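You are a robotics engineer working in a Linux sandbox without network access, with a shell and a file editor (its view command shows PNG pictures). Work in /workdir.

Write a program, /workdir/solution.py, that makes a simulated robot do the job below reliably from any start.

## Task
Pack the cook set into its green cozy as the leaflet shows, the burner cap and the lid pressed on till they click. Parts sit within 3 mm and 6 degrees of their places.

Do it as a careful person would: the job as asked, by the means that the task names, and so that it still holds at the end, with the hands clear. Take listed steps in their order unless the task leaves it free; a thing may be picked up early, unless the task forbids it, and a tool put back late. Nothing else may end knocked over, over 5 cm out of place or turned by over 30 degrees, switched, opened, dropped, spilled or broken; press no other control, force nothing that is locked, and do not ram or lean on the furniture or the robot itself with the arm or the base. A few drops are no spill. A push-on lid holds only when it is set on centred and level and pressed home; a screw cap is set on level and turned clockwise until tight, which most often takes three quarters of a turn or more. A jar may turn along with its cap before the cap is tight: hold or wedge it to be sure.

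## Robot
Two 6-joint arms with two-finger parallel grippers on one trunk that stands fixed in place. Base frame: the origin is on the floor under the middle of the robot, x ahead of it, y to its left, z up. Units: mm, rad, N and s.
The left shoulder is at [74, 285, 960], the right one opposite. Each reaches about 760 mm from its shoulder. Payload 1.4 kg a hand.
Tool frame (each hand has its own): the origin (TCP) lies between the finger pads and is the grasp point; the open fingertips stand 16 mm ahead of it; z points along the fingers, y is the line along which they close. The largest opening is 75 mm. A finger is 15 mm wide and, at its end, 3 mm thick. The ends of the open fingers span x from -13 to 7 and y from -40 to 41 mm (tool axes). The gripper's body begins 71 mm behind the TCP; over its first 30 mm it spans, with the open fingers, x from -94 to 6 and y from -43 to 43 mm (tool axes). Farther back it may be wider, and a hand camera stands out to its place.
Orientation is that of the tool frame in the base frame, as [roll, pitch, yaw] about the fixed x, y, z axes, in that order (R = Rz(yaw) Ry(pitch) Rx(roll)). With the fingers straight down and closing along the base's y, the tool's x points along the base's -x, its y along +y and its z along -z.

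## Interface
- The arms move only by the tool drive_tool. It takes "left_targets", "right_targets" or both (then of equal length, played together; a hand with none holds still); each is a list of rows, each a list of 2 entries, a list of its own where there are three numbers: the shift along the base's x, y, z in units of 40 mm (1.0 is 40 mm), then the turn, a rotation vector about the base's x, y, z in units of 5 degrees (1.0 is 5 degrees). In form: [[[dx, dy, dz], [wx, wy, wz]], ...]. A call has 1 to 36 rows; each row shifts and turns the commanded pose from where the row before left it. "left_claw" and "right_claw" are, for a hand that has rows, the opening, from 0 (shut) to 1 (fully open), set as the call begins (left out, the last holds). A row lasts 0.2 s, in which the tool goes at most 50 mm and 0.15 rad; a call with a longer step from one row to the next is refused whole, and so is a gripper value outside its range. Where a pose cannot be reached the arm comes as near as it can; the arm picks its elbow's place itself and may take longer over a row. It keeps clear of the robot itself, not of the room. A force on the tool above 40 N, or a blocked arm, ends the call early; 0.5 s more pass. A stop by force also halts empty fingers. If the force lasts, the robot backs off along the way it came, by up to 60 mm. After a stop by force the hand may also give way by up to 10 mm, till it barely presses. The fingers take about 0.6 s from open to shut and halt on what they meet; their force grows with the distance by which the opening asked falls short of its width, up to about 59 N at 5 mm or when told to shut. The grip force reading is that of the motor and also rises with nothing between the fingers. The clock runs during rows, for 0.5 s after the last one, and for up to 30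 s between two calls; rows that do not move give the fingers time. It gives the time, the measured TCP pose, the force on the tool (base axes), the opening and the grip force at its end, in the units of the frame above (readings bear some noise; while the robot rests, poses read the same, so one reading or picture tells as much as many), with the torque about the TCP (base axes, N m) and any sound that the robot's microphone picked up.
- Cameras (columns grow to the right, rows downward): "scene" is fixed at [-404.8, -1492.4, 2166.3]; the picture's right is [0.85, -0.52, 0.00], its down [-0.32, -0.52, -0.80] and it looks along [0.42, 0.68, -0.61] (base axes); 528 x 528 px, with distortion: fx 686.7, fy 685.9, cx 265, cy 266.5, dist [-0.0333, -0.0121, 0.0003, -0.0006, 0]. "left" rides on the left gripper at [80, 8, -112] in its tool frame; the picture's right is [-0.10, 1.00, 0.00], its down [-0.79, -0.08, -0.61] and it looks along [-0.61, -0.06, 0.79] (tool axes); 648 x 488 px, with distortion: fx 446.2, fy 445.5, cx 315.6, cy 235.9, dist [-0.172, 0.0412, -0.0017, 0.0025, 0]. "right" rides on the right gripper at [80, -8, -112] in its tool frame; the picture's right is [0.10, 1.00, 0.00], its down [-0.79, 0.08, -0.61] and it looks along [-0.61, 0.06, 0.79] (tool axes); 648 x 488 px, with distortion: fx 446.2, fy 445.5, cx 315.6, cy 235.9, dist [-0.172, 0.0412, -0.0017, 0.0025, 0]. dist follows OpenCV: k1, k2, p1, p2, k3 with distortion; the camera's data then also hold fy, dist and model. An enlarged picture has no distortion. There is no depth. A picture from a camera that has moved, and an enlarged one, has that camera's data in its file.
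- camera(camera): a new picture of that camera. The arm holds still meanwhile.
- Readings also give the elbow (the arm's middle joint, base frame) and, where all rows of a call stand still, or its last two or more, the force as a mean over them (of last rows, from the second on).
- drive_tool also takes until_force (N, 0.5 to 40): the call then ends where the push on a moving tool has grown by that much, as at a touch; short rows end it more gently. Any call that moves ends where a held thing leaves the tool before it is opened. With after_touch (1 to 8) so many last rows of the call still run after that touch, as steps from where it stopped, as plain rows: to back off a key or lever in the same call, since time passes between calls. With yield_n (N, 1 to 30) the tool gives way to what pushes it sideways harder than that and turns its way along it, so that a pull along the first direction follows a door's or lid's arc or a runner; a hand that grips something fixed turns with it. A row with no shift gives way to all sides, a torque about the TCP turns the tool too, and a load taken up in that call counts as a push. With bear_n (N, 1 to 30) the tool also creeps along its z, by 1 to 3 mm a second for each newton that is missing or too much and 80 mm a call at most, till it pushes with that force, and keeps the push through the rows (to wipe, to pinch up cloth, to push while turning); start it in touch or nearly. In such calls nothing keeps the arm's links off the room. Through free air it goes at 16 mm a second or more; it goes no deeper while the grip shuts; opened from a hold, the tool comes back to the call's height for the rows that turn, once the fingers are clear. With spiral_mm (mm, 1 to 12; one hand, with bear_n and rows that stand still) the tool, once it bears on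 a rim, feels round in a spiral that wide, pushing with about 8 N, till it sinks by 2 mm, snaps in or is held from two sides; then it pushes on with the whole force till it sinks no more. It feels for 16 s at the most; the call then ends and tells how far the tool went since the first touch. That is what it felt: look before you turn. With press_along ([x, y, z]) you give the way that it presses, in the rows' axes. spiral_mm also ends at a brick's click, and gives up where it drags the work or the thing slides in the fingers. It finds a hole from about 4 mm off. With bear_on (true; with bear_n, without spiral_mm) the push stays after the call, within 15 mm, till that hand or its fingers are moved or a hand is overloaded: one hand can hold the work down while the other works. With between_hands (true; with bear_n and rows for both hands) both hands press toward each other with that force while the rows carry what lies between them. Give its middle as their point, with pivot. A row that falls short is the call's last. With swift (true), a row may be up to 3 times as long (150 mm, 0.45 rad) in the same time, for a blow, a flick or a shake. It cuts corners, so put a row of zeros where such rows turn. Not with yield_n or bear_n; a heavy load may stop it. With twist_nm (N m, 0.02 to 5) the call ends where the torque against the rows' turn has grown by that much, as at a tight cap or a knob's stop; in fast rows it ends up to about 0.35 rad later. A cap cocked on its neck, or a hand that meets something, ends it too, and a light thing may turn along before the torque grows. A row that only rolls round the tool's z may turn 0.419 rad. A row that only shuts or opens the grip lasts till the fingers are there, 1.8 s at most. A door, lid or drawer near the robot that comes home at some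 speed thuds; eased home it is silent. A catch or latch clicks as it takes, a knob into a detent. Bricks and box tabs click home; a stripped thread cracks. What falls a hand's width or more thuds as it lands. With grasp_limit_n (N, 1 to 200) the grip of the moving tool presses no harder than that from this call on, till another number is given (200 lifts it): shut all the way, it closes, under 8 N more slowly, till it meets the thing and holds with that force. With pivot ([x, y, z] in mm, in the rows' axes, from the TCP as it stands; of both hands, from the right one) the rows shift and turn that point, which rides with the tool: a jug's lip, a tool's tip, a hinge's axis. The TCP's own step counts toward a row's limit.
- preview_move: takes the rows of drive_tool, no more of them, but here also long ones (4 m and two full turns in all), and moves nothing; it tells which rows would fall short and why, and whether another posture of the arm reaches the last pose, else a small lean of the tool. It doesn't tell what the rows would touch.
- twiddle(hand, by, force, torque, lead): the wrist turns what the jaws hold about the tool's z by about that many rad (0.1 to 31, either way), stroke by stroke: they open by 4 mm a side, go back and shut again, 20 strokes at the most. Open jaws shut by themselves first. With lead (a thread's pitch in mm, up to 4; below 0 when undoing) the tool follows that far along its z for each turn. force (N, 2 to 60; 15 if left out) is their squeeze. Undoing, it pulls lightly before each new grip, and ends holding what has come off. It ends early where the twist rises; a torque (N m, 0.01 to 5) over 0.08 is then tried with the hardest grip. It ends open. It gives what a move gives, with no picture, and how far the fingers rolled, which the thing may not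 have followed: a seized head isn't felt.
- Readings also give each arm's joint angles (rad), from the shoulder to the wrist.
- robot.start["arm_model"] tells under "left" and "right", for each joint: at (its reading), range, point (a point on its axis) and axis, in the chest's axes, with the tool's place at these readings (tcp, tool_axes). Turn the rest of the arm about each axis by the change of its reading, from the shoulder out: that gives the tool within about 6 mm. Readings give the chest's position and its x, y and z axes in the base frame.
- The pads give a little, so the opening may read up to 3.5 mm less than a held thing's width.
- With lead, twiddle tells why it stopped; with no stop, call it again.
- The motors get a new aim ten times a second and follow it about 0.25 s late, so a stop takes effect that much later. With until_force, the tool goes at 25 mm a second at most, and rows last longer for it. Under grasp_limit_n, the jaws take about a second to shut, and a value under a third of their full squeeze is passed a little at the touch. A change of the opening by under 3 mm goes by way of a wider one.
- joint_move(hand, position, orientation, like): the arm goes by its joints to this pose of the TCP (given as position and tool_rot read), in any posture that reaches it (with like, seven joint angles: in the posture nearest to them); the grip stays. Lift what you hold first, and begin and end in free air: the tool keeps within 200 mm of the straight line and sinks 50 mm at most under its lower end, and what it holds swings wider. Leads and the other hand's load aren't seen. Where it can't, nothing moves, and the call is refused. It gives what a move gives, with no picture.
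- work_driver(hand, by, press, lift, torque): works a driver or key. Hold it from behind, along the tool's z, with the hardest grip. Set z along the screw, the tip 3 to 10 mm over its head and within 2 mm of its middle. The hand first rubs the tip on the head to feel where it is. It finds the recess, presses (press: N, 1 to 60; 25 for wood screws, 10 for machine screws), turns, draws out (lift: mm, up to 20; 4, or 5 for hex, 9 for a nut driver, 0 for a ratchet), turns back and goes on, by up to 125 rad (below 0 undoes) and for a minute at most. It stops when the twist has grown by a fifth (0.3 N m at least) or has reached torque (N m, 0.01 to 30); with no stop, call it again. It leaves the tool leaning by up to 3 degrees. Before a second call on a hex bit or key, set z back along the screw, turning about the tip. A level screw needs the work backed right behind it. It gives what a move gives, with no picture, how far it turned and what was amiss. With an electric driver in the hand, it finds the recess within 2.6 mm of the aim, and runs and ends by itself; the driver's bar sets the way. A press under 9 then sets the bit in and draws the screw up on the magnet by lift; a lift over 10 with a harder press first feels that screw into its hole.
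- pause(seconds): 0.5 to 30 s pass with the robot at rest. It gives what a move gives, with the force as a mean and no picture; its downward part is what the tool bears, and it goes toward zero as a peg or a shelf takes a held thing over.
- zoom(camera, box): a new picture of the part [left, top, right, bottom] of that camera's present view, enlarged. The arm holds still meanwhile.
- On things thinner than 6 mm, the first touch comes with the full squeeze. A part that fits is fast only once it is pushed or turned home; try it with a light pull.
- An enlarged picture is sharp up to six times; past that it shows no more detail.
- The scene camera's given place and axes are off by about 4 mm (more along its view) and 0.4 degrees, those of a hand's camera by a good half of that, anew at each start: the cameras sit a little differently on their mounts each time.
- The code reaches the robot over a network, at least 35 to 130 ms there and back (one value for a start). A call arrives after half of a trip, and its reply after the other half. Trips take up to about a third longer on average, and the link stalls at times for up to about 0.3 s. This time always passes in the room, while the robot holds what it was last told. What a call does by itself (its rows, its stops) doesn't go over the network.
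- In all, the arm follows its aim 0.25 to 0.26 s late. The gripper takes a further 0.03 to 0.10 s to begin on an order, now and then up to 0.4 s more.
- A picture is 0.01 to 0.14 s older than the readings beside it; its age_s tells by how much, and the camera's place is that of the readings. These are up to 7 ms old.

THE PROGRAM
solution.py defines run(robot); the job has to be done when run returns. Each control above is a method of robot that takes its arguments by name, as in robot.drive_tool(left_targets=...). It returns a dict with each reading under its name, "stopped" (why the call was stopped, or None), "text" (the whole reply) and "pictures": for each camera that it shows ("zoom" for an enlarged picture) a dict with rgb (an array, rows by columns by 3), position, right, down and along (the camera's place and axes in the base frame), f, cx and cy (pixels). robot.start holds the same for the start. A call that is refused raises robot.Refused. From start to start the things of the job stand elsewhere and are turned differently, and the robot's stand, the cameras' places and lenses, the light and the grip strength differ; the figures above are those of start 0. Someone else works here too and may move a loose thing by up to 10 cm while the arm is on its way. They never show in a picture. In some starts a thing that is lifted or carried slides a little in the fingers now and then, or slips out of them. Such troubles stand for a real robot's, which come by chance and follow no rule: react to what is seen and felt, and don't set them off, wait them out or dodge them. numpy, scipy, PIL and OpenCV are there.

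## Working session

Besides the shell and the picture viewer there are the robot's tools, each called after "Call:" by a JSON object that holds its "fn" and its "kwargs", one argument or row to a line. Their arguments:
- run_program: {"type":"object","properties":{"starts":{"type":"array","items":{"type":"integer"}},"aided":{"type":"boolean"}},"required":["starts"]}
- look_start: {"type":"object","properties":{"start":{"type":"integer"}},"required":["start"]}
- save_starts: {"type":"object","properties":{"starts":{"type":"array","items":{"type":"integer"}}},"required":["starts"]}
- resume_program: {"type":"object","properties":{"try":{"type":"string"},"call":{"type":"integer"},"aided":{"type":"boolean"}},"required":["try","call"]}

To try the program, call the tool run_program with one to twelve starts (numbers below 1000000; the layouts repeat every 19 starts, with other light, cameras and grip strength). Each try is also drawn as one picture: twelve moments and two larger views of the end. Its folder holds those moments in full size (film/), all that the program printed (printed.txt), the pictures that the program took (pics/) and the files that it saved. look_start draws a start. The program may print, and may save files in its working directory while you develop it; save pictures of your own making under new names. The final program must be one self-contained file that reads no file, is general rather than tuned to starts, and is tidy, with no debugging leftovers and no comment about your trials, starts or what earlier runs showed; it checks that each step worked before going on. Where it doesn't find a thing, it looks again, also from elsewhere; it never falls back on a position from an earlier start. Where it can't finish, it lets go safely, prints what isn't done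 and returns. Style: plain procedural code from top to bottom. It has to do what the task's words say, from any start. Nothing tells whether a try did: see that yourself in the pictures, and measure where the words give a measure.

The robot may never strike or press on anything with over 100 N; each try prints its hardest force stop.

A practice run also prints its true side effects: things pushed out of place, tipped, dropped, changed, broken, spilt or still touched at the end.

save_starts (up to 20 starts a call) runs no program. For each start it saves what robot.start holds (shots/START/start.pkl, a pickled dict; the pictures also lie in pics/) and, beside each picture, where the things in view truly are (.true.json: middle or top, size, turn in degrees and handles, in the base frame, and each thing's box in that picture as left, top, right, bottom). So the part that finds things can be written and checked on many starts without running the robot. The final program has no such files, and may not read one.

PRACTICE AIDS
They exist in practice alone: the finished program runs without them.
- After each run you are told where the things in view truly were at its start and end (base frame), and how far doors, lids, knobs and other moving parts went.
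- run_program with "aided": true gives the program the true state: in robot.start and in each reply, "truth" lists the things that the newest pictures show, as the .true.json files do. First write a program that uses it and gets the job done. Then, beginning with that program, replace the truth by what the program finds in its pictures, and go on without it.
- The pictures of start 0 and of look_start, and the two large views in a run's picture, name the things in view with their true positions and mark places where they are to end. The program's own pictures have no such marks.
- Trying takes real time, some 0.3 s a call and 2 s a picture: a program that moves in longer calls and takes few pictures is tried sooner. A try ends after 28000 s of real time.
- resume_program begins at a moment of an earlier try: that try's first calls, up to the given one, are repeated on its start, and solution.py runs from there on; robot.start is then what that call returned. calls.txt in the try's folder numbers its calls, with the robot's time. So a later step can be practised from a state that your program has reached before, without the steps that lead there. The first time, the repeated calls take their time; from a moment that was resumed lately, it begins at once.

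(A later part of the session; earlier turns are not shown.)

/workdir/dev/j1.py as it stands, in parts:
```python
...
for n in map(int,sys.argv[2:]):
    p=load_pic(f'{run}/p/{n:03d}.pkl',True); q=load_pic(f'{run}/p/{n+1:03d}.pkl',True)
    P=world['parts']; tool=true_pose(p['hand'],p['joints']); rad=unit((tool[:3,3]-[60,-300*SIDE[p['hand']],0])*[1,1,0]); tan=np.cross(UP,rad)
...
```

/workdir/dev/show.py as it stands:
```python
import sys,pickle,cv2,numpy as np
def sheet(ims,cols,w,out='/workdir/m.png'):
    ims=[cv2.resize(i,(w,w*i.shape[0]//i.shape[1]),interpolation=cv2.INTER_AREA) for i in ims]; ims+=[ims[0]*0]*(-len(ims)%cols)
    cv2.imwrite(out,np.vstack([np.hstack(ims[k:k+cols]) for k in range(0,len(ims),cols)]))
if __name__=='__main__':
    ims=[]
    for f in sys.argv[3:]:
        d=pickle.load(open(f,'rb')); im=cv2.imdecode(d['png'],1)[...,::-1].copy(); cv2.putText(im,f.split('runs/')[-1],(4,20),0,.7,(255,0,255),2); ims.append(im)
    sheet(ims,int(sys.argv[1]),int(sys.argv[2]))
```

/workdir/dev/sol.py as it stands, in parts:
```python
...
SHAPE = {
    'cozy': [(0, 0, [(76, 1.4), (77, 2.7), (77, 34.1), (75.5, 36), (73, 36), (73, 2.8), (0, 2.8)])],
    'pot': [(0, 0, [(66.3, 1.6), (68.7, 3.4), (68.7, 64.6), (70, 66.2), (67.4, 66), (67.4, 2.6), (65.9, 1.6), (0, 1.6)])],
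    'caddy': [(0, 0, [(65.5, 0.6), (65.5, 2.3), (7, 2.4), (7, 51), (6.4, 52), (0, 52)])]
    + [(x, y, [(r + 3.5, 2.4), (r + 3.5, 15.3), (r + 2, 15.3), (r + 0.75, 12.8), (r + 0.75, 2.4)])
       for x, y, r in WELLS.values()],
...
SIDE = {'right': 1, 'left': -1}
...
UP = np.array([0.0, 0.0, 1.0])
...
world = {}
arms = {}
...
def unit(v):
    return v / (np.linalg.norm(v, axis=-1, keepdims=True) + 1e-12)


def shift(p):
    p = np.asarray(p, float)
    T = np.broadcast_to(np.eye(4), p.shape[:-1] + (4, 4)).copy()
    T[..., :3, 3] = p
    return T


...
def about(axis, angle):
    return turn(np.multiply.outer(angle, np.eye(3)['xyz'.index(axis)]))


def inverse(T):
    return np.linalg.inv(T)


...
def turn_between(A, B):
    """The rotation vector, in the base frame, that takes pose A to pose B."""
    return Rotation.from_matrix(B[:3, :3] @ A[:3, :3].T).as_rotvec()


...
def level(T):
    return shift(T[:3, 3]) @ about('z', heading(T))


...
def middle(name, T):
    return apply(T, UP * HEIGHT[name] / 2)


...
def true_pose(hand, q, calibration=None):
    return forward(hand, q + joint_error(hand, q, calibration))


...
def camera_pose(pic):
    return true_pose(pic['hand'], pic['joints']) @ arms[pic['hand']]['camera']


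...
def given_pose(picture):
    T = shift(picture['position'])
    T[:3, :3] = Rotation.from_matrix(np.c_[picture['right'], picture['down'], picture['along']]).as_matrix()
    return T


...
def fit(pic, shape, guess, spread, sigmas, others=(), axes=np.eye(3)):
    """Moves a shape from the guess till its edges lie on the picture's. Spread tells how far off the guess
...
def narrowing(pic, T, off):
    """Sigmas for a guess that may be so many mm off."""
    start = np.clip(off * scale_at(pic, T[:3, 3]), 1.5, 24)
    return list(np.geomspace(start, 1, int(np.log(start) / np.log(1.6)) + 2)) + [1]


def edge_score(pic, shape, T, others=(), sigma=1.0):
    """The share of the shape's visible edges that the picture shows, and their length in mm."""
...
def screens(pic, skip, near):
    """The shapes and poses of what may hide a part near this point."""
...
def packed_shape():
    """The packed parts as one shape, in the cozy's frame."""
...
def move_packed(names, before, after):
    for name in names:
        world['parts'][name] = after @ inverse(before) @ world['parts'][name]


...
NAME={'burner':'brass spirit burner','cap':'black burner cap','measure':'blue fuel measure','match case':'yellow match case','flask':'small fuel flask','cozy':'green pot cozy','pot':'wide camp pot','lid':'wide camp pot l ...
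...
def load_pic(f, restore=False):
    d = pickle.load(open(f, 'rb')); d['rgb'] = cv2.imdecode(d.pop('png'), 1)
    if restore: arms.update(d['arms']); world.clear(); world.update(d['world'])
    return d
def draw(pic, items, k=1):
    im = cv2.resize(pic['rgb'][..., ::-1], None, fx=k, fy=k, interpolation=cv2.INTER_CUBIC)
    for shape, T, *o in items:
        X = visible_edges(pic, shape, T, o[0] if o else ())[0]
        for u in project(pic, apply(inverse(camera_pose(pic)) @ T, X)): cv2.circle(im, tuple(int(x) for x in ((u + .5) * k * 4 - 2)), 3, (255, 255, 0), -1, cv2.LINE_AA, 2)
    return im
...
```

```bash
cd /workdir && cat > dev/j2.py <<'EOF'
import sys,glob; sys.path.insert(0,'/workdir/dev')
from sol import *
run='/workdir/runs/'+sys.argv[1]; last=None
for f in sorted(glob.glob(run+'/p/*.pkl')):
    d=pickle.load(open(f,'rb')); n=int(f[-7:-4])
    row=[(k,tuple(int(v) for v in d['truth'][NAME[k]]['centre']),int(d['truth'][NAME[k]]['yaw']),int(d['truth'][NAME[k]]['tilt'])) for k in sys.argv[2:] if NAME[k] in d['truth']]
    if len(row)==len(sys.argv)-2 and row!=last: print(n,row); last=row
EOF
OMP_NUM_THREADS=1 python3 dev/j2.py 017_start15 cozy pot | head -70; grep "held" runs/017_start15/log.txt | sed -n '8,26p'; sed -n '1,12p' runs/017_start15/log.txt | cut -c1-250;  grep calib runs/017_start12/log.txt runs/015_start15/log.txt
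```

```text
1 [('cozy', (504, -20, 767), -90, 0), ('pot', (374, 228, 782), -159, 0)]
29 [('cozy', (504, -20, 767), -90, 0), ('pot', (370, 229, 807), -158, 1)]
30 [('cozy', (504, -20, 767), -90, 0), ('pot', (502, -20, 832), 117, 1)]
31 [('cozy', (504, -20, 767), -90, 0), ('pot', (505, -21, 834), 117, 0)]
32 [('cozy', (504, -20, 767), -90, 0), ('pot', (504, -19, 821), 117, 1)]
33 [('cozy', (504, -20, 767), -90, 0), ('pot', (504, -19, 827), 117, 1)]
34 [('cozy', (504, -20, 767), -90, 0), ('pot', (505, -20, 824), 117, 1)]
35 [('cozy', (504, -20, 767), -90, 0), ('pot', (504, -19, 822), 117, 1)]
36 [('cozy', (504, -20, 767), -90, 0), ('pot', (504, -19, 825), 117, 1)]
37 [('cozy', (504, -19, 767), -91, 0), ('pot', (505, -19, 787), 117, 0)]
45 [('cozy', (500, -24, 767), -93, 0), ('pot', (500, -24, 803), 115, 2)]
46 [('cozy', (500, -24, 767), -93, 0), ('pot', (501, -18, 835), 139, 1)]
47 [('cozy', (500, -24, 767), -93, 0), ('pot', (499, -20, 824), 139, 1)]
48 [('cozy', (500, -24, 767), -93, 0), ('pot', (497, -21, 822), 139, 1)]
49 [('cozy', (496, -21, 767), -94, 0), ('pot', (496, -21, 787), 139, 0)]
53 [('cozy', (491, -20, 767), -100, 0), ('pot', (491, -21, 787), 135, 0)]
65 [('cozy', (499, -15, 767), -100, 0), ('pot', (500, -15, 787), 135, 0)]
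66 [('cozy', (499, -15, 767), -100, 0), ('pot', (500, -14, 787), 135, 0)]
72 [('cozy', (508, -9, 767), -100, 0), ('pot', (509, -8, 787), 135, 0)]
73 [('cozy', (509, -8, 767), -99, 0), ('pot', (510, -8, 787), 135, 0)]
77 [('cozy', (517, -3, 767), -100, 0), ('pot', (518, -2, 787), 135, 0)]
78 [('cozy', (518, -2, 767), -100, 0), ('pot', (519, -1, 787), 135, 0)]
89 [('cozy', (521, -2, 767), -99, 0), ('pot', (522, -2, 787), 136, 0)]
119 [('cozy', (521, -2, 767), -99, 0), ('pot', (521, -3, 787), 136, 0)]
130 [('cozy', (520, -2, 767), -99, 0), ('pot', (520, -3, 787), 136, 0)]
131 [('cozy', (513, -7, 767), -95, 0), ('pot', (513, -8, 787), 140, 0)]
136 [('cozy', (514, -6, 767), -95, 0), ('pot', (514, -6, 787), 140, 0)]
137 [('cozy', (514, -6, 767), -96, 0), ('pot', (514, -6, 787), 140, 0)]
140 [('cozy', (514, -6, 767), -95, 0), ('pot', (513, -5, 787), 140, 0)]
141 [('cozy', (521, -202, 767), -119, 0), ('pot', (522, -203, 787), 117, 0)]
142 [('cozy', (541, -213, 767), -119, 0), ('pot', (541, -214, 787), 123, 0)]
145 [('cozy', (543, -217, 768), -116, 1), ('pot', (545, -217, 789), 125, 2)]
146 [('cozy', (557, -229, 767), -104, 0), ('pot', (558, -229, 787), 137, 0)]
155 [('cozy', (558, -224, 767), -101, 0), ('pot', (559, -223, 787), 139, 0)]
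159 [('cozy', (559, -224, 767), -101, 0), ('pot', (560, -224, 787), 140, 0)]
160 [('cozy', (560, -223, 767), -102, 0), ('pot', (561, -223, 787), 139, 0)]
  246   held 36 0.47 0.47 moved [-0.5 -0.2 1.1] [0.2 -0.1 -0.1]
  302   held 45 0.43 0.43 moved [-0.2 -1.4 -0.5] [0.4 -0.2 -0.2]
  313   held 46 0.52 0.52 moved [0.9 -0.0 -0.6] [-0.1 1.0 0.0]
  316   held 47 0.55 0.55 moved [-0.4 -0.2 0.2] [0.0 -0.2 -0.0]
  319   held 48 0.52 0.52 moved [0.1 0.0 -0.2] [-0.0 0.0 0.0]
  402   held 59 0.79 0.79 moved [-1.1 -0.3 -0.5] [0.1 0.1 -0.1]
  411   held 60 0.78 0.78 moved [0.1 -0.1 -0.0] [0.2 0.1 -0.1]
  415   held 61 0.78 0.78 moved [-0.0 -0.0 0.0] [0.0 0.0 -0.0]
  419   held 62 0.78 0.78 moved [-0.0 -0.0 -0.0] [-0.0 -0.0 -0.0]
  422   held 63 0.79 0.79 moved [0.0 -0.0 -0.0] [0.0 0.0 -0.0]
  425   held 64 0.78 0.78 moved [-0.0 -0.0 0.0] [0.0 0.0 -0.0]
  448   held 65 0.80 0.80 moved [0.1 0.0 -0.1] [-0.0 0.2 -0.2]
  462   held 66 0.77 0.77 moved [0.0 -0.1 0.0] [-0.0 0.0 -0.2]
  466   held 67 0.78 0.78 moved [0.0 -0.0 -0.0] [-0.0 0.0 -0.0]
  470   held 68 0.79 0.79 moved [0.0 -0.0 -0.0] [0.0 0.0 -0.0]
  474   held 69 0.78 0.78 moved [-0.0 -0.0 0.0] [-0.0 -0.0 -0.0]
  480   held 70 0.79 0.79 moved [0.0 0.0 -0.0] [-0.0 0.1 -0.0]
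  483   held 71 0.79 0.79 moved [-0.0 0.0 0.0] [0.0 -0.0 -0.0]
  506   held 72 0.81 0.81 moved [0.1 0.0 -0.1] [-0.1 0.2 -0.1]
   75 cozy scores 0.73 0.74 0.00 0.00 0.57 0.72 0.81 0.76 0.76 0.75 0.78 0.84 0.63 0.79
   75 calib 12 top 751.28 rms 0.64 [0.1 -1.6 1.0 0.7 -0.6 -0.7 0.0 0.2 0.0 0.2 0.2 0.0] [-0.6 -1.6 0.4 1.9 -1.1 -0.6 0.0 0.3 0.1 0.6 -0.1 -0.0]
   84 confirm cozy right 15 0.82 [-10.9 -0.0 2.8] tilt 0.1/0 
   99 confirm pot left 16 0.74 [-11.1 -0.8 3.0] tilt 0.3/0 
  106 confirm lid left 17 0.78 [-8.7 -1.0 1.4] tilt 0.5/0 
  121 confirm caddy right 18 0.85 [-11.0 -0.3 2.5] tilt 0.4/0 yaw -98.5/-98 
  133 confirm burner right 19 0.74 [-10.2 -1.8 -0.4] tilt 0.4/0 
  140 confirm match case right 20 0.72 [-10.1 -1.7 0.6] tilt 0.6/0 
  148 confirm measure right 21 0.73 [-10.4 -0.1 0.9] tilt 0.4/0 
  160 confirm flask right 22 0.72 [-11.7 0.5 0.3] tilt 0.2/0 
  174 confirm cap right 23 0.90 [-10.0 -1.8 0.3] tilt 0.3/0 
  184 confirm pot left 24 0.74 [-11.2 -0.5 3.2] tilt 0.2/0 
runs/017_start12/log.txt:   75 calib 12 top 753.96 rms 1.28 [0.2 -2.0 0.4 1.5 1.8 1.2 0.0 0.3 0.1 0.6 0.1 -0.0] [0.5 -1.2 0.2 0.6 -0.3 1.3 0.0 0.2 0.0 0.4 -0.1 -0.0]
runs/015_start15/log.txt:   74 calib 12 top 751.90 rms 0.63 [0.1 -1.7 1.1 0.7 -0.6 -0.8 0.0 0.2 0.1 0.2 0.3 0.0] [-0.5 -1.7 0.3 2.0 -1.1 -0.6 0.0 0.3 0.1 0.6 -0.1 -0.0]
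```

```bash
cd /workdir && awk '$1>=506 && $1<=541' runs/017_start12/log.txt | cut -c1-200; awk '$1>=709 && $1<=730' runs/017_start12/log.txt | cut -c1-200;  awk '$1>=207 && $1<=256' runs/017_start15/log.txt | cut -c1-200
```

```text
  506   held 70 0.82 0.82 moved [-0.4 0.3 -1.0] [0.0 -0.2 0.0]
  506   heading 15.00 1.53
  512   settle 0 [0.4 0.1 0.7] droop [0.8 0.1 -4.6 4.7 0.0 -0.9]
  512   held 71 0.69 0.69 moved [0.1 -0.1 -0.0] [-0.0 -0.1 -0.0]
  512   steer 71 0.80 h 43.22 miss [-1.5 -0.6 -0.2] 0.15 TRUE [-1.0 -1.0 44.2] t0
  516   settle 0 [-0.7 0.4 1.2] droop [0.8 0.1 -6.5 8.5 0.3 -0.3]
  516   held 72 0.79 0.79 moved [0.0 -0.0 0.1] [-0.0 -0.1 -0.0]
  516   steer 72 0.85 h 14 miss [2.5 -0.8 -1.4] 0.31 TRUE [3.0 -1.0 14.2] t0
  520   settle 0 [-0.5 0.3 0.5] droop [0.8 -1.9 -3.9 6.8 0.3 0.8]
  520   held 73 0.78 0.78 moved [-0.1 -0.0 0.1] [-0.0 0.0 -0.0]
  520   steer 73 0.84 h 14 miss [2.1 -1.7 -0.7] 0.11 TRUE [3.0 -2.0 15.2] t0
  523   settle 0 [0.6 -0.3 -0.5] droop [0.6 -1.5 -3.9 5.5 0.0 0.9]
  523   held 74 0.80 0.80 moved [-0.1 0.0 0.1] [-0.0 -0.1 -0.0]
  523   steer 74 0.84 h 14 miss [0.9 -1.9 0.1] 0.03 TRUE [2.0 -2.0 16.2] t0
  526   settle 0 [0.2 -1.7 0.5] droop [1.9 -1.6 -4.6 4.8 0.4 1.8]
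  526   held 75 0.73 0.73 moved [-0.1 0.1 -0.0] [-0.1 -0.2 -0.0]
  526   steer 75 0.84 h 14 miss [1.8 0.5 -0.4] 0.17 TRUE [3.0 1.0 15.2] t0
  529   settle 0 [-0.2 0.0 0.4] droop [1.9 -2.4 -3.8 4.6 0.2 1.7]
  529   held 76 0.79 0.79 moved [0.1 -0.1 -0.1] [0.0 0.1 0.0]
  529   steer 76 0.84 h 14 miss [1.8 -1.1 -0.3] 0.08 TRUE [3.0 -1.0 15.2] t0
  532   settle 0 [0.7 -0.3 0.3] droop [1.7 -1.9 -5.2 5.0 -0.2 1.8]
  532   held 77 0.81 0.81 moved [-0.1 0.1 0.2] [-0.0 -0.1 -0.0]
  532   steer 77 0.84 h 14 miss [1.5 -0.9 -0.3] 0.06 TRUE [2.0 -1.0 16.2] t0
  540     lag [0.2 -0.1 0.5]
  540   lowered 0.53 TRUE [0.0 0.0 1.2] t0
  711   settle 1 [1.1 -0.9 2.1] droop [3.7 -1.1 -7.9 1.2 1.7 3.7]
  711   held 98 0.54 0.54 moved [0.1 -0.1 -0.1] [-0.0 0.0 0.0]
  711   steer 98 0.78 h 42.46 miss [-0.9 -0.2 -2.3] 0.19 TRUE [0.0 0.0 0.2] t0
  715   settle 0 [-0.2 -0.8 0.6] droop [4.2 -0.7 -9.8 3.0 1.4 5.7]
  715   held 99 0.80 0.80 moved [-0.0 -0.1 -0.1] [0.0 -0.1 -0.0]
  715   steer 99 0.81 h 14 miss [1.6 -0.9 -0.0] 0.03 TRUE [0.0 0.0 0.2] t0
  719   settle 0 [-1.0 -0.9 0.4] droop [5.5 -1.4 -9.3 3.1 1.7 8.4]
  719   held 100 0.79 0.79 moved [-0.0 0.0 0.0] [0.0 -0.0 -0.0]
  719   steer 100 0.81 h 14 miss [2.4 0.1 -0.4] 0.03 TRUE [0.0 0.0 0.2] t0
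  722   settle 0 [0.8 0.4 1.3] droop [5.0 -1.3 -11.5 5.4 2.2 7.3]
  722   held 101 0.80 0.80 moved [0.0 -0.0 -0.0] [0.0 -0.0 -0.0]
  722   steer 101 0.81 h 14 miss [1.5 -1.1 -1.3] 0.10 TRUE [0.0 0.0 0.2] t0
  726   settle 0 [0.6 -0.7 -0.5] droop [5.3 0.3 -13.4 5.8 2.2 6.9]
  726   held 102 0.78 0.78 moved [-0.0 0.1 0.1] [0.0 -0.0 -0.0]
  726   steer 102 0.80 h 14 miss [0.3 -1.6 0.8] 0.07 TRUE [0.0 0.0 0.2] t0
  207   held 29 0.56 0.56 moved [1.2 -0.1 -1.2] [-0.6 0.3 0.2]
  207   heading 355.00 0.38
  219   settle 2 [0.4 -0.9 -0.8] droop [0.2 -5.7 -8.0 -7.6 6.5 -3.0]
  219   held 30 0.40 0.40 moved [0.4 0.2 -1.3] [-0.3 -0.0 0.1]
  219   steer 30 0.79 h 45.00 miss [-3.7 2.8 1.0] 0.42 TRUE pot-cozy [-2.0 0.0]
  228   settle 2 [-1.6 -0.5 -2.5] droop [-0.8 -5.4 -4.2 -11.1 3.9 -3.8]
  228   held 31 0.41 0.41 moved [0.2 0.0 -0.4] [-0.1 0.0 0.0]
  228   steer 31 0.77 h 45.00 miss [0.0 1.1 2.9] 0.20 TRUE pot-cozy [1.0 -1.0]
  234   settle 1 [-0.7 -0.6 2.1] droop [1.0 -10.5 -8.6 -6.6 6.4 -2.7]
  234   held 32 0.48 0.48 moved [-0.7 -0.4 1.5] [0.4 -0.1 -0.2]
  234   steer 32 0.80 h 37 miss [-1.1 1.5 -3.6] 0.38 TRUE pot-cozy [0.0 1.0]
  237   settle 0 [0.7 1.0 -2.1] droop [0.1 -9.3 -7.6 -7.9 6.5 -3.8]
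  237   held 33 0.40 0.40 moved [0.5 0.3 -1.3] [-0.4 0.1 0.2]
  237   steer 33 0.79 h 37 miss [-1.2 2.0 3.2] 0.49 TRUE pot-cozy [0.0 1.0]
  240   settle 0 [-0.0 0.2 -0.9] droop [-0.2 -8.3 -8.1 -7.5 5.8 -3.2]
  240   held 34 0.40 0.40 moved [0.1 0.0 -0.2] [-0.0 0.0 0.0]
  240   steer 34 0.80 h 37 miss [-0.6 1.7 0.9] 0.34 TRUE pot-cozy [1.0 0.0]
  243   settle 0 [-0.3 -1.3 1.0] droop [0.8 -8.4 -9.5 -6.9 6.0 -3.5]
  243   held 35 0.39 0.39 moved [-0.1 -0.1 0.3] [0.1 -0.0 -0.0]
  243   steer 35 0.80 h 37 miss [-1.9 2.4 -1.8] 0.25 TRUE pot-cozy [0.0 1.0]
  246   settle 0 [0.3 0.2 -0.4] droop [0.2 -8.2 -9.1 -7.6 5.3 -2.2]
  246   held 36 0.47 0.47 moved [-0.5 -0.2 1.1] [0.2 -0.1 -0.1]
  246   steer 36 0.81 h 37 miss [-0.7 1.1 -0.7] 0.06 TRUE pot-cozy [0.0 1.0]
  256     lag [1.5 -0.1 0.8]
  256   lowered 0.84 TRUE pot-cozy [1.0 0.0]
```

```bash
cd /workdir && cat > dev/j3.py <<'EOF'
import sys,glob; sys.path.insert(0,'/workdir/dev')
from sol import *
np.set_printoptions(precision=2,suppress=True,linewidth=220)
for hand in SIDE:
    M=[]
    for f in sorted(glob.glob('/workdir/shots/*/start.pkl')):
        r=pickle.load(open(f,'rb')); T=shift(r[hand+'_position']); T[:3,:3]=Rotation.from_euler('xyz',r[hand+'_tool_rot']).as_matrix()
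        m=inverse(T)@given_pose(r['pictures'][hand]); M.append(np.r_[m[:3,3],np.degrees(Rotation.from_matrix(m[:3,:3]).as_rotvec())])
    M=np.array(M); print(hand,len(M),M.mean(0),M.std(0)); print(M[:8])
print({k:v for k,v in r.items() if k not in('pictures','arm_model','text')}); print({k:v for k,v in r['pictures']['left'].items() if k!='rgb'})
EOF
OMP_NUM_THREADS=1 python3 dev/j3.py
```

```text
right 19 [  79.36   -7.61 -111.41  -30.57  -27.73   81.09] [0.65 0.75 0.2  0.06 0.06 0.07]
[[  79.48   -8.52 -111.42  -30.48  -27.75   81.11]
 [  78.69   -7.13 -111.13  -30.54  -27.83   81.05]
 [  79.19   -8.59 -111.17  -30.62  -27.71   81.08]
 [  80.27   -8.61 -111.41  -30.7   -27.64   81.11]
 [  79.63   -6.94 -111.38  -30.52  -27.81   81.17]
 [  78.81   -6.83 -111.07  -30.57  -27.77   80.99]
 [  80.42   -8.1  -111.3   -30.47  -27.8    80.99]
 [  79.27   -9.01 -111.71  -30.56  -27.67   81.01]]
left 19 [  79.67    7.54 -111.16  -28.45  -31.37   91.77] [0.88 1.03 0.2  0.06 0.05 0.06]
[[  79.26    9.21 -111.1   -28.41  -31.44   91.76]
 [  80.35    6.79 -111.07  -28.32  -31.43   91.78]
 [  79.69    8.87 -111.43  -28.51  -31.38   91.76]
 [  78.73    8.84 -111.14  -28.55  -31.31   91.77]
 [  79.53    6.59 -111.34  -28.44  -31.42   91.8 ]
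 [  80.32    6.23 -110.88  -28.44  -31.38   91.79]
 [  78.02    7.52 -111.48  -28.44  -31.41   91.71]
 [  79.26    9.34 -111.07  -28.45  -31.35   91.7 ]]
{'stopped': None, 't': 0.0, 'left_position': [274.0, -4.1, 971.3], 'left_tool_rot': [-3.14, 0.007, 3.138], 'left_ft_force': [-0.4, 0.7, -0.6], 'left_moment': [0.01, 0.02, 0.01], 'left_width': 74.8, 'left_gripper_force': 0.0, 'left_joint angles': [0.869, 0.496, 0.0, 1.237, 1.403, 1.574, 0.866], 'left_elbow': [154.7, 187.9, 1189.8], 'right_position': [268.6, -391.6, 970.2], 'right_tool_rot': [3.138, 0.0, 3.128], 'right_ft_force': [-0.4, 0.8, 0.9], 'right_moment': [0.03, 0.02, 0.01], 'right_width': 74.9, 'right_gripper_force': 0.1, 'right_joint angles': [-0.353, -0.01, 0.0, 1.874, 1.278, 1.567, -0.339], 'right_elbow': [78.4, -305.2, 1226.1], 'chest position': [0.1, 0.1, 960.0], 'chest axes': [[1.0, 0.0, 0.0], [0.0, 1.0, 0.0], [0.0, 0.0, 1.0]]}
{'position': array([ 191.9,    4.7, 1081.5]), 'right': array([ 0.1 ,  0.99, -0.  ]), 'down': array([ 0.78, -0.08,  0.62]), 'along': array([ 0.61, -0.06, -0.79]), 'f': 446.2, 'cx': 315.6, 'cy': 235.9, 'fy': 445.5, 'dist': array([-0.17,  0.04, -0.  ,  0.  ,  0.  ]), 'model': 'radial', 'age_s': 0.047}
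```

```bash
cd /workdir && cat > dev/j4.py <<'EOF'
import sys,glob; sys.path.insert(0,'/workdir/dev')
from sol import *
np.set_printoptions(precision=1,suppress=True,linewidth=220)
def case(run,ref,ns,name):
    run='/workdir/runs/'+run
    p=load_pic(f'{run}/p/{ref:03d}.pkl',True); load_pic(f'{run}/p/{ref+1:03d}.pkl',True)
    arms[p['hand']]['holds']=None
    P=world['parts']; packed=['cozy'] if name=='pot' else ['cozy','pot']; world['packed']=packed
    c=level(P[packed[-1]])@shift([0,0,-5*(name!='pot')]); P['cozy']=c
    if name!='pot': P['pot']=c@shift([0,0,5])
    for k in list(P):
        if k not in packed: P.pop(k)
    T=fit(p,packed_shape(),c,(4,4,2,.01,.01,.01),narrowing(p,c,4)); move_packed(packed,c,T)
    for k in packed: P[k]=fit(p,SHAPE[k],P[k],(3,3,.05,.01,.01,.01),narrowing(p,c,2.5),screens(p,[k],c[:3,3]))
    anchor=dict(P); print(run[-11:],name,'anchor',[anchor[k][:3,3] for k in packed])
    for n in ns:
        p=load_pic(f'{run}/p/{n:03d}.pkl',True); load_pic(f'{run}/p/{n+1:03d}.pkl',True); hand=p['hand']
        if not arms[hand]['holds']: load_pic(f'{run}/p/{n:03d}.pkl',True)
        world['parts']=dict(anchor); world['packed']=packed
        tool=true_pose(hand,p['joints']); H=tool@arms[hand]['holds'][1]; tr=p['truth']
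        true=np.array(tr[NAME[name]]['centre'])-tr[NAME[packed[-1]]]['centre']; ax=level(tool@about('y',np.pi))[:3,:3]
        out=[]
        for grow,spread in ((0,None),(0,(2,2,.05)),(2,(2,2,.05)),(2,(.1,2,.05)),(2,(2,2,1))):
            c=anchor['cozy']; shape=packed_shape(); hiding=[(SHAPE[name],H@np.diag([1+grow/68,1+grow/68,1,1]))]
            T=c if spread is None else fit(p,shape,c,(*spread,.01,.01,.01),narrowing(p,c,2),hiding,ax)
            est=middle(name,H)-middle(packed[-1],T@inverse(c)@anchor[packed[-1]])
            out.append('%s %.2f'%(ax.T@(est-true),edge_score(p,shape,T,hiding,1.5)[0]))
        print(n,*out,sep=' | ')
case('017_start15',56,[60,61,62,63,64],'caddy')
case('017_start15',81,[85,86,87,88],'caddy')
case('017_start12',33,[41,42,43,44],'caddy')
case('017_start15',26,[30,31,32,33,34,35,36],'pot')
case('017_start12',27,[31,32],'pot')
EOF
OMP_NUM_THREADS=1 python3 dev/j4.py
```

```text
017_start15 caddy anchor [array([479.5, -20.7, 750.8]), array([477.8, -22.2, 755.9])]
60 | [ 1.2 -1.2  1.3] 0.70 | [2.8 0.4 1.3] 0.89 | [2.8 0.4 1.3] 0.90 | [1.8 0.2 1.3] 0.82 | [2.5 0.3 0.5] 0.88
61 | [ 1.  -1.8  0.8] 0.61 | [ 2.7 -0.1  0.8] 0.86 | [ 2.6 -0.1  0.8] 0.88 | [ 1.2 -0.8  0.8] 0.84 | [ 2.3 -0.1  0.1] 0.88
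62 | [1.4 0.  1.5] 0.68 | [ 2.6 -0.2  1.4] 0.82 | [ 2.5 -0.2  1.4] 0.82 | [ 1.5 -0.7  1.4] 0.87 | [2.3 0.  0. ] 0.90
63 | [ 1.9 -1.5  0.5] 0.73 | [ 3.3 -0.4  0.4] 0.83 | [ 3.3 -0.4  0.4] 0.88 | [ 2.6 -0.5  0.4] 0.84 | [ 3.  -0.5 -0.3] 0.89
64 | [ 1.3 -1.   0.5] 0.74 | [ 2.7 -0.2  0.4] 0.80 | [ 2.7 -0.3  0.4] 0.85 | [ 1.4 -0.8  0.4] 0.81 | [ 2.4 -0.2 -0.6] 0.88
017_start15 caddy anchor [array([508.5,  -4.3, 752. ]), array([508.1,  -2.7, 757.2])]
85 | [ 1.1  2.3 -1. ] 0.51 | [ 3.  -0.2 -0.9] 0.76 | [ 3.1 -0.2 -0.9] 0.77 | [ 0.9 -0.  -1. ] 0.67 | [ 2.8 -0.2  0.4] 0.84
86 | [ 0.7  2.  -1.4] 0.50 | [ 2.1 -0.  -1.2] 0.74 | [ 2.1 -0.  -1.3] 0.73 | [ 1.   0.2 -1.3] 0.68 | [2.2 0.2 0.1] 0.83
87 | [ 0.7  1.8 -0.5] 0.51 | [ 2.5 -0.7 -0.2] 0.75 | [ 2.5 -0.7 -0.3] 0.75 | [ 0.5 -0.4 -0.4] 0.66 | [ 2.3 -0.5  0.8] 0.80
88 | [ 0.5  2.  -1.1] 0.53 | [ 2.3  0.  -0.8] 0.71 | [ 2.3  0.  -0.9] 0.71 | [ 0.3  0.3 -1. ] 0.64 | [2.2 0.1 0.6] 0.82
017_start12 caddy anchor [array([450.9,  85.8, 753.9]), array([449.5,  87.6, 759. ])]
41 | [-3.2 -1.9  1.2] 0.51 | [-0.4 -1.5  1.3] 0.69 | [-0.4 -1.5  1.2] 0.73 | [-2.8  0.1  1.3] 0.68 | [-0.4 -1.5  1.2] 0.73
42 | [-4.  -1.4  0.8] 0.56 | [-4.7 -1.4  0.8] 0.53 | [-0.6 -0.3  0.8] 0.72 | [-4.  -1.8  0.8] 0.59 | [-1.8 -1.5  2.8] 0.61
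43 | [-3.1 -2.3  1.1] 0.53 | [-0.6 -1.4  1.2] 0.67 | [-0.1 -1.6  1.2] 0.73 | [-2.8 -1.   1. ] 0.72 | [-0.4 -1.9  2.8] 0.78
44 | [-2.9 -1.7  1.4] 0.54 | [-1.4 -0.6  1.4] 0.63 | [ 0.5 -1.2  1.4] 0.72 | [-2.7 -0.6  1.4] 0.62 | [ 0.4 -1.2  2. ] 0.74
017_start15 pot anchor [array([494.1, -22.5, 751.5])]
30 | [-3.   0.2  1.5] 0.46 | [-2.9 -0.8  1.5] 0.80 | [-2.8 -0.9  1.5] 0.79 | [-2.9 -0.8  1.5] 0.79 | [-2.9 -0.9  1.6] 0.80
31 | [-3.5  1.5  1.4] 0.36 | [-2.7 -0.3  1.4] 0.78 | [-2.6 -0.3  1.4] 0.77 | [-3.3 -0.2  1.5] 0.75 | [-2.5 -0.3  1.3] 0.77
32 | [-1.8  1.3  0.3] 0.34 | [-1.1 -0.5  0.3] 0.80 | [-1.2 -0.5  0.3] 0.79 | [-1.6 -0.4  0.4] 0.79 | [-0.8 -0.5 -0.2] 0.80
33 | [-2.5  0.6  1.2] 0.35 | [-2.1 -1.   1.2] 0.78 | [-2.1 -1.   1.2] 0.79 | [-2.4 -0.9  1.2] 0.78 | [-1.9 -1.   0.9] 0.78
34 | [-3.5  0.5  2.2] 0.41 | [-2.8 -1.1  2.2] 0.80 | [-2.9 -1.   2.2] 0.79 | [-3.4 -0.9  2.2] 0.78 | [-2.7 -1.1  1.9] 0.80
35 | [-3.7  1.1  1.7] 0.31 | [-2.8 -1.   1.7] 0.80 | [-2.8 -1.   1.7] 0.81 | [-3.5 -0.9  1.7] 0.78 | [-2.6 -1.1  1.4] 0.80
36 | [-2.6  0.8  0.7] 0.43 | [-2.1 -0.4  0.7] 0.80 | [-2.  -0.4  0.7] 0.79 | [-2.4 -0.3  0.7] 0.79 | [-1.8 -0.4  0.4] 0.80
017_start12 pot anchor [array([447.1,  83.5, 753.5])]
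31 | [-1.2 -0.5  0.4] 0.62 | [-1.7 -1.   0.4] 0.80 | [-1.7 -1.   0.4] 0.80 | [-1.3 -1.1  0.4] 0.79 | [-0.8 -1.2 -0.9] 0.79
32 | [-1.2 -1.1 -0.3] 0.80 | [-1.8 -1.1 -0.3] 0.80 | [-1.9 -1.1 -0.3] 0.80 | [-1.3 -1.2 -0.3] 0.81 | [-1.  -1.2 -1.3] 0.81
```

```bash
cd /workdir && cat > dev/j5.py <<'EOF'
import sys,glob; sys.path.insert(0,'/workdir/dev')
from sol import *
np.set_printoptions(precision=1,suppress=True,linewidth=220)
def case(run,ref,show=False):
    run='/workdir/runs/'+run
    p=load_pic(f'{run}/p/{ref:03d}.pkl',True); load_pic(f'{run}/p/{ref+1:03d}.pkl',True)
    arms[p['hand']]['holds']=None; P=world['parts']; tr=p['truth']
    world['packed']=['cozy','pot']; c=level(P['cozy']); d=np.array(tr[NAME['pot']]['centre'],float)-tr[NAME['cozy']]['centre']
    P['cozy']=c; P['pot']=shift([d[0],d[1],5])@c
    T=fit(p,packed_shape(),c,(4,4,4,2,2,.01),narrowing(p,c,4)); move_packed(world['packed'],c,T)
    C=camera_pose(p); fw=unit((T[:3,3]-C[:3,3])*[1,1,0]); ax=np.c_[fw,np.cross(UP,fw),UP]
    o=[]
    for k in world['packed']:
        F=fit(p,SHAPE[k],P[k],(5,5,5,2,2,.01),narrowing(p,c,2),screens(p,[k],c[:3,3]))
        o+=[k,ax.T@(middle(k,F)-middle(k,P[k])),ax.T@np.degrees(turn_between(level(F),F))]
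    print(run[-11:],ref,'joint tilt',ax.T@np.degrees(turn_between(level(T),T)),*o)
    if show: cv2.imwrite('m.png',draw(p,[(packed_shape(),T)],3)[:1250,300:1650])
for n in (37,42,49,53,56,81): case('017_start15',n,n==56)
case('017_start12',33)
EOF
OMP_NUM_THREADS=1 python3 dev/j5.py
```

```text
017_start15 37 joint tilt [ 0.9 -0.7  0. ] cozy [-0.6 -0.1  1.5] [-0.1 -0.1 -0. ] pot [-3.3  0.4  3.1] [ 0.1  0.1 -0. ]
017_start15 42 joint tilt [ 0.2 -1.2 -0. ] cozy [-0.6 -0.   1.2] [ 0.1 -0.2  0. ] pot [-2.7  0.4  2.7] [ 0.1 -0.3 -0. ]
017_start15 49 joint tilt [ 0.1 -1.2 -0. ] cozy [-0.6 -0.   1.1] [ 0.1 -0.2  0. ] pot [-2.8 -0.   2.8] [ 0.2 -0.3 -0. ]
017_start15 53 joint tilt [-0.1 -1.   0. ] cozy [-0.7 -0.1  1.6] [-0.1 -0.1  0. ] pot [-3.1 -0.3  3.2] [-0.1  0.   0. ]
017_start15 56 joint tilt [-0.2 -1.3  0. ] cozy [-0.8  0.1  1.4] [ 0.2 -0.3 -0. ] pot [-2.8  0.1  2.7] [ 0.1 -0.3 -0. ]
017_start15 81 joint tilt [-0.4 -4.  -0. ] cozy [ 0.2 -0.6 12.9] [ -4.3 -11.7   0. ] pot [-6.1  0.4  4.9] [-0.1 -3.   0. ]
017_start12 33 joint tilt [-0.4 -0.8  0. ] cozy [-0.4 -0.1  1. ] [-0.2 -0.3 -0. ] pot [-2.6 -0.6  2.6] [ 0.  -0.2 -0. ]
```

View /workdir/m.png

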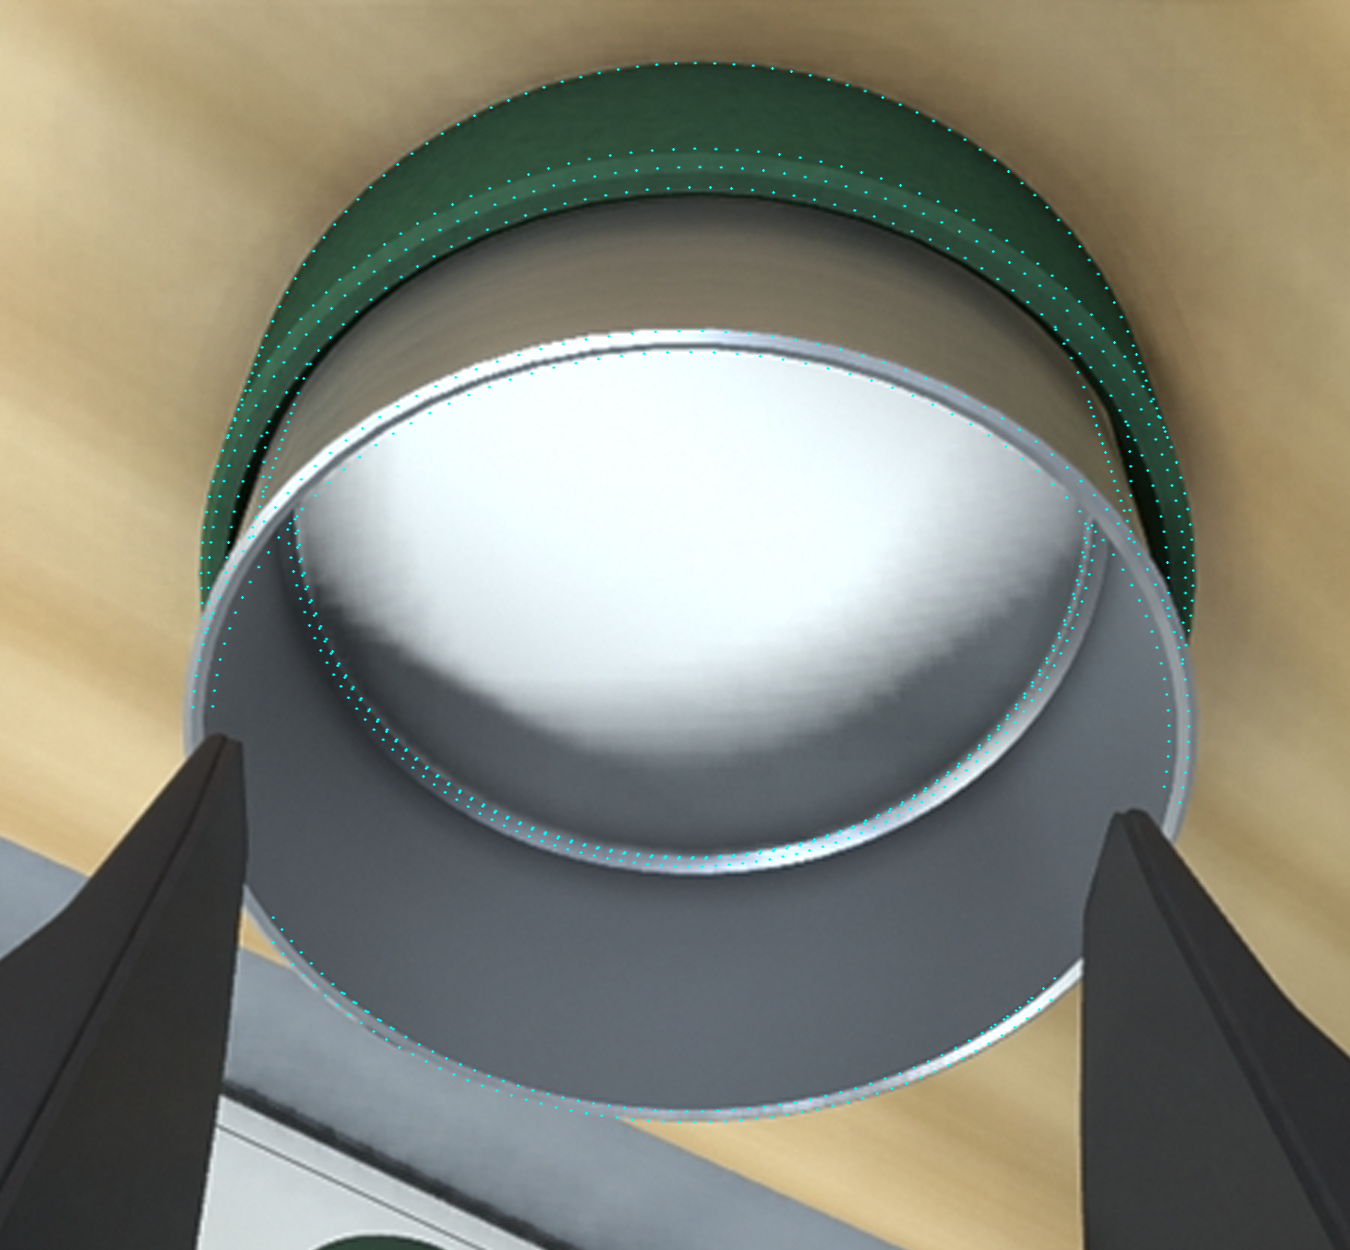

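```bash
cd /workdir && python3 - <<'EOF'
import json,glob,collections
S=collections.defaultdict(set)
for f in glob.glob('shots/*/pics/*scene*.true.json'):
    d=json.load(open(f))
    for t in (d if isinstance(d,list) else d.get('things',[])):
        if t.get('tilt',0)==0: S[t['name']].add(tuple(t['size']))
for k,v in S.items(): print(k,list(v)[:4])
print(t)
EOF
ls dev runs; ls runs/010_start0 runs/010_start0/p | head -50
```

```text
dev:
D.pkl
M.pkl
__pycache__
c1.py
c2.py
c3.py
col.py
f1.py
f2.py
f3.py
f4.py
f5.py
fg.py
g1.py
g2.py
j1.py
j2.py
j3.py
j4.py
j5.py
k0.py
layouts.py
m.png
p1.py
p2.py
plot.py
s1.py
s2.py
s3.py
s4.py
show.py
sol.py
t.py
v.py
v0.py

runs:
002_start2
003_start13
004_start13
005_start2
006_start12
006_start4
006_start6
007_start1
008_start2
008_start4
009_start2
009_start4
009_start6
010_start0
010_start11
010_start14
010_start16
010_start17
010_start18
010_start2
010_start5
010_start7
010_start9
011_start12
011_start15
012_start12
012_start15
013_start15
014_start12
014_start15
015_start12
015_start15
016_start15
017_start12
017_start15
runs/010_start0:
calls.txt
film
film.png
log.txt
p
pics
printed.txt
solution.py

runs/010_start0/p:
001.pkl
002.pkl
003.pkl
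004.pkl
005.pkl
006.pkl
007.pkl
008.pkl
009.pkl
010.pkl
011.pkl
012.pkl
013.pkl
014.pkl
015.pkl
016.pkl
017.pkl
018.pkl
019.pkl
020.pkl
021.pkl
022.pkl
023.pkl
024.pkl
025.pkl
026.pkl
027.pkl
028.pkl
029.pkl
030.pklTraceback (most recent call last):
  File "<stdin>", line 6, in <module>
KeyError: 'size'
```

```bash
cd /workdir && python3 - <<'EOF'
import json,glob,collections
f=sorted(glob.glob('shots/*/pics/*scene*.true.json'))[0]
d=json.load(open(f))
for t in (d if isinstance(d,list) else d.get('things',[])): print(t)
EOF
cat dev/c3.py | head -80; cat dev/s3.py
```

```text
{'name': 'wide camp pot', 'centre': [474.0, 205.0, 782.0], 'size': [140.0, 140.0, 66.0], 'yaw': -90.0, 'tilt': 0, 'foot_top_z': [749.0, 815.0], 'box': [199, 232, 239, 271]}
{'name': 'orange caddy', 'centre': [411.0, -207.0, 775.0], 'size': [131.0, 131.0, 52.0], 'yaw': 88.0, 'tilt': 0, 'foot_top_z': [749.0, 801.0], 'box': [246, 319, 289, 350]}
{'name': 'brass spirit burner', 'centre': [531.0, -277.0, 768.0], 'size': [44.0, 44.0, 38.0], 'yaw': -41.0, 'tilt': 0, 'foot_top_z': [749.0, 787.0], 'box': [307, 320, 321, 339]}
{'name': 'small fuel flask', 'centre': [414.0, 47.0, 774.0], 'size': [32.0, 32.0, 51.0], 'yaw': 64.0, 'tilt': 0, 'foot_top_z': [749.0, 800.0], 'box': [222, 275, 232, 292]}
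{'name': 'blue fuel measure', 'centre': [453.0, -325.0, 770.0], 'size': [26.0, 26.0, 42.0], 'yaw': 58.0, 'tilt': 0, 'foot_top_z': [749.0, 791.0], 'box': [297, 339, 307, 356]}
{'name': 'yellow match case', 'centre': [354.0, -107.0, 751.0], 'size': [22.0, 22.0, 51.0], 'yaw': -90.0, 'tilt': 90, 'foot_top_z': [736.0, 766.0], 'box': [226, 316, 243, 329]}
{'name': 'black burner cap', 'centre': [747.0, -238.0, 747.0], 'size': [45.0, 45.0, 14.0], 'yaw': 26.0, 'tilt': 0, 'foot_top_z': [740.0, 753.0], 'box': [355, 296, 370, 309]}
{'name': 'wide camp pot lid', 'centre': [565.0, 413.0, 761.0], 'size': [143.0, 143.0, 25.0], 'yaw': -24.0, 'tilt': 8, 'foot_top_z': [736.0, 787.0]}
{'name': 'cook set board', 'centre': [529.0, 30.0, 744.0], 'size': [760.0, 300.0, 9.0], 'yaw': -90.0, 'tilt': 0, 'foot_top_z': [740.0, 749.0], 'box': [195, 228, 367, 370]}
{'name': 'green pot cozy', 'centre': [554.0, 30.0, 767.0], 'size': [154.0, 154.0, 36.0], 'yaw': -90.0, 'tilt': 0, 'foot_top_z': [749.0, 785.0], 'box': [243, 257, 289, 292]}
from k0 import *
from scipy.optimize import least_squares
import os
D=pickle.load(open('D.pkl','rb'))
if 'T2' not in D[0]:
    for d in D: d['T2'],d['s2']=fit(d['pz'],M[d['n']],d['Tz'],(2,1.5,1,1,1),lookup(d['mz']))
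    pickle.dump(D,open('D.pkl','wb'))
MASS=[(1,1.47,(0,0,130)),(2,0.98,(0,0,130)),(3,0.47,(0,0,50)),(4,0.4,(0,0,10)),(5,0.7,(5,0,70))]
def gravity(h,q):
    T,F=fk(h,q,True); s=SIDE[h]; ax=[s*F[0][:3,2],F[1][:3,1],F[2][:3,1],F[3][:3,1],s*F[4][:3,0],s*F[5][:3,2]]; tau=np.zeros(6)
    for k,m,c in MASS:
        for j in range(k+1): tau[j]+=ax[j]@np.cross(app(F[k],np.array(c,float))-F[j][:3,3],[0,0,-9.81e-3*m])
    return tau
np.set_printoptions(linewidth=200,suppress=True,precision=2)
if __name__=='__main__':
  for run in('006_start4','006_start12','006_start6'):
    for h in SIDE:
        O=[d for d in D if d['run']==run and d['h']==h and d['s2']>0.45 and not d['t']['tilt'] and not(d['n']=='flask' and run=='006_start4')]
        for d in O: d['q']=ik(h,campose(d['pz'])@inv(mount(h)))[0]; d['tau']=gravity(h,d['q'])
        def res(x,show=False):
            out=[]
            for d in O:
                q=d['q']+np.radians(x[:6]+x[6:12]*d['tau']+x[18:24]*np.tanh(d['tau']/0.05))
                C=fk(h,q)@mount(h)@T_(rv(np.radians(x[15:18])),x[12:15]); W=C@d['T2']
                big=d['n'] in('cozy','caddy','pot','lid')
                yaw=np.degrees(np.arctan2(*(W[:3,:3]@d['W'][:3,:3].T)[[1,0],0])) if d['n']=='caddy' else 0
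                e=np.r_[W[:3,3]-d['W'][:3,3],np.degrees(W[:2,2]),yaw]
                if show: print('   %-8s'%d['n'],e,d['tau'])
                out+=list(e/[1,1,1,.3,.3,.5]*(1 if big else .5))
            return np.r_[out,x/pri]
        for name,pri in(('none',np.full(24,1e-4)),('offs',np.r_[[3]*6,[1e-4]*6,[2.5]*3,[.3]*3,[1e-4]*6]),('sag',np.r_[[3]*6,1e-4,.3,.3,1,1,1,[2.5]*3,[.3]*3,[1e-4]*6]),('sag+lash',np.r_[[3]*6,1e-4,.3,.3,1,1,1,[2.5]*3,[.3]*3,1e-4,1e-4,1e-4,1,1,1])):
            r=least_squares(res,np.zeros(24)); e=r.fun[:-24].reshape(-1,6)
            print(run,h,name,len(O),'rms',np.sqrt((e**2).mean(0))*[1,1,1,.3,.3,.5], '' if name=='none' else f'off {r.x[:6]} sag {r.x[7:12]} mnt {r.x[12:18]} lash {r.x[21:]}')
        if run=='006_start12': res(r.x,True)
from s1 import *
from show import sheet
ims=[]
for s in sys.argv[2:]:
    note('== start',s); P,S,tr=prepare(s,True); t0=time.time()
    c=np.median([(camera_pose(p)@p['cozy'])[:3,3] for p in P if 'cozy' in p],0)+UP*18; t=np.array(tr[NAME['cozy']]['centre'])
    G=shift(c)@about('z',heading(world['board']))@shift(-t); o=[]
    for n in ORDER:
        true=apply(G,tr[NAME[n]]['centre']); pp=[p for p in P if p['tag']==n]
        if not pp: continue
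        p=pp[-1]; r=search(p,n)
        if r[1] is None: o.append(n+' NONE'); continue
        s2,T2=polish(p,n,r)
        o+=[n[:4],'%.2f>%.2f'%(r[0],s2),'[%d %d %d]'%tuple(np.round(middle(n,T2)-true)),'t%.0f/%d |'%(tilt(T2),tr[NAME[n]]['tilt'])]
        if n=='measure': DEV['mouth']=1; mouth_score(p,T2); DEV['mouth']=0
        if s2<.5 or abs(tilt(T2)-tr[NAME[n]]['tilt'])>3:
            ims.append(draw(p,[(SHAPE[n],T2)])); cv2.putText(ims[-1],'%s %s %.2f'%(s,n,s2),(4,20),0,.8,(255,0,255),2)
    note(*o,'time %.0f'%(time.time()-t0))
if ims: sheet(ims,4,400,sys.argv[1])
```

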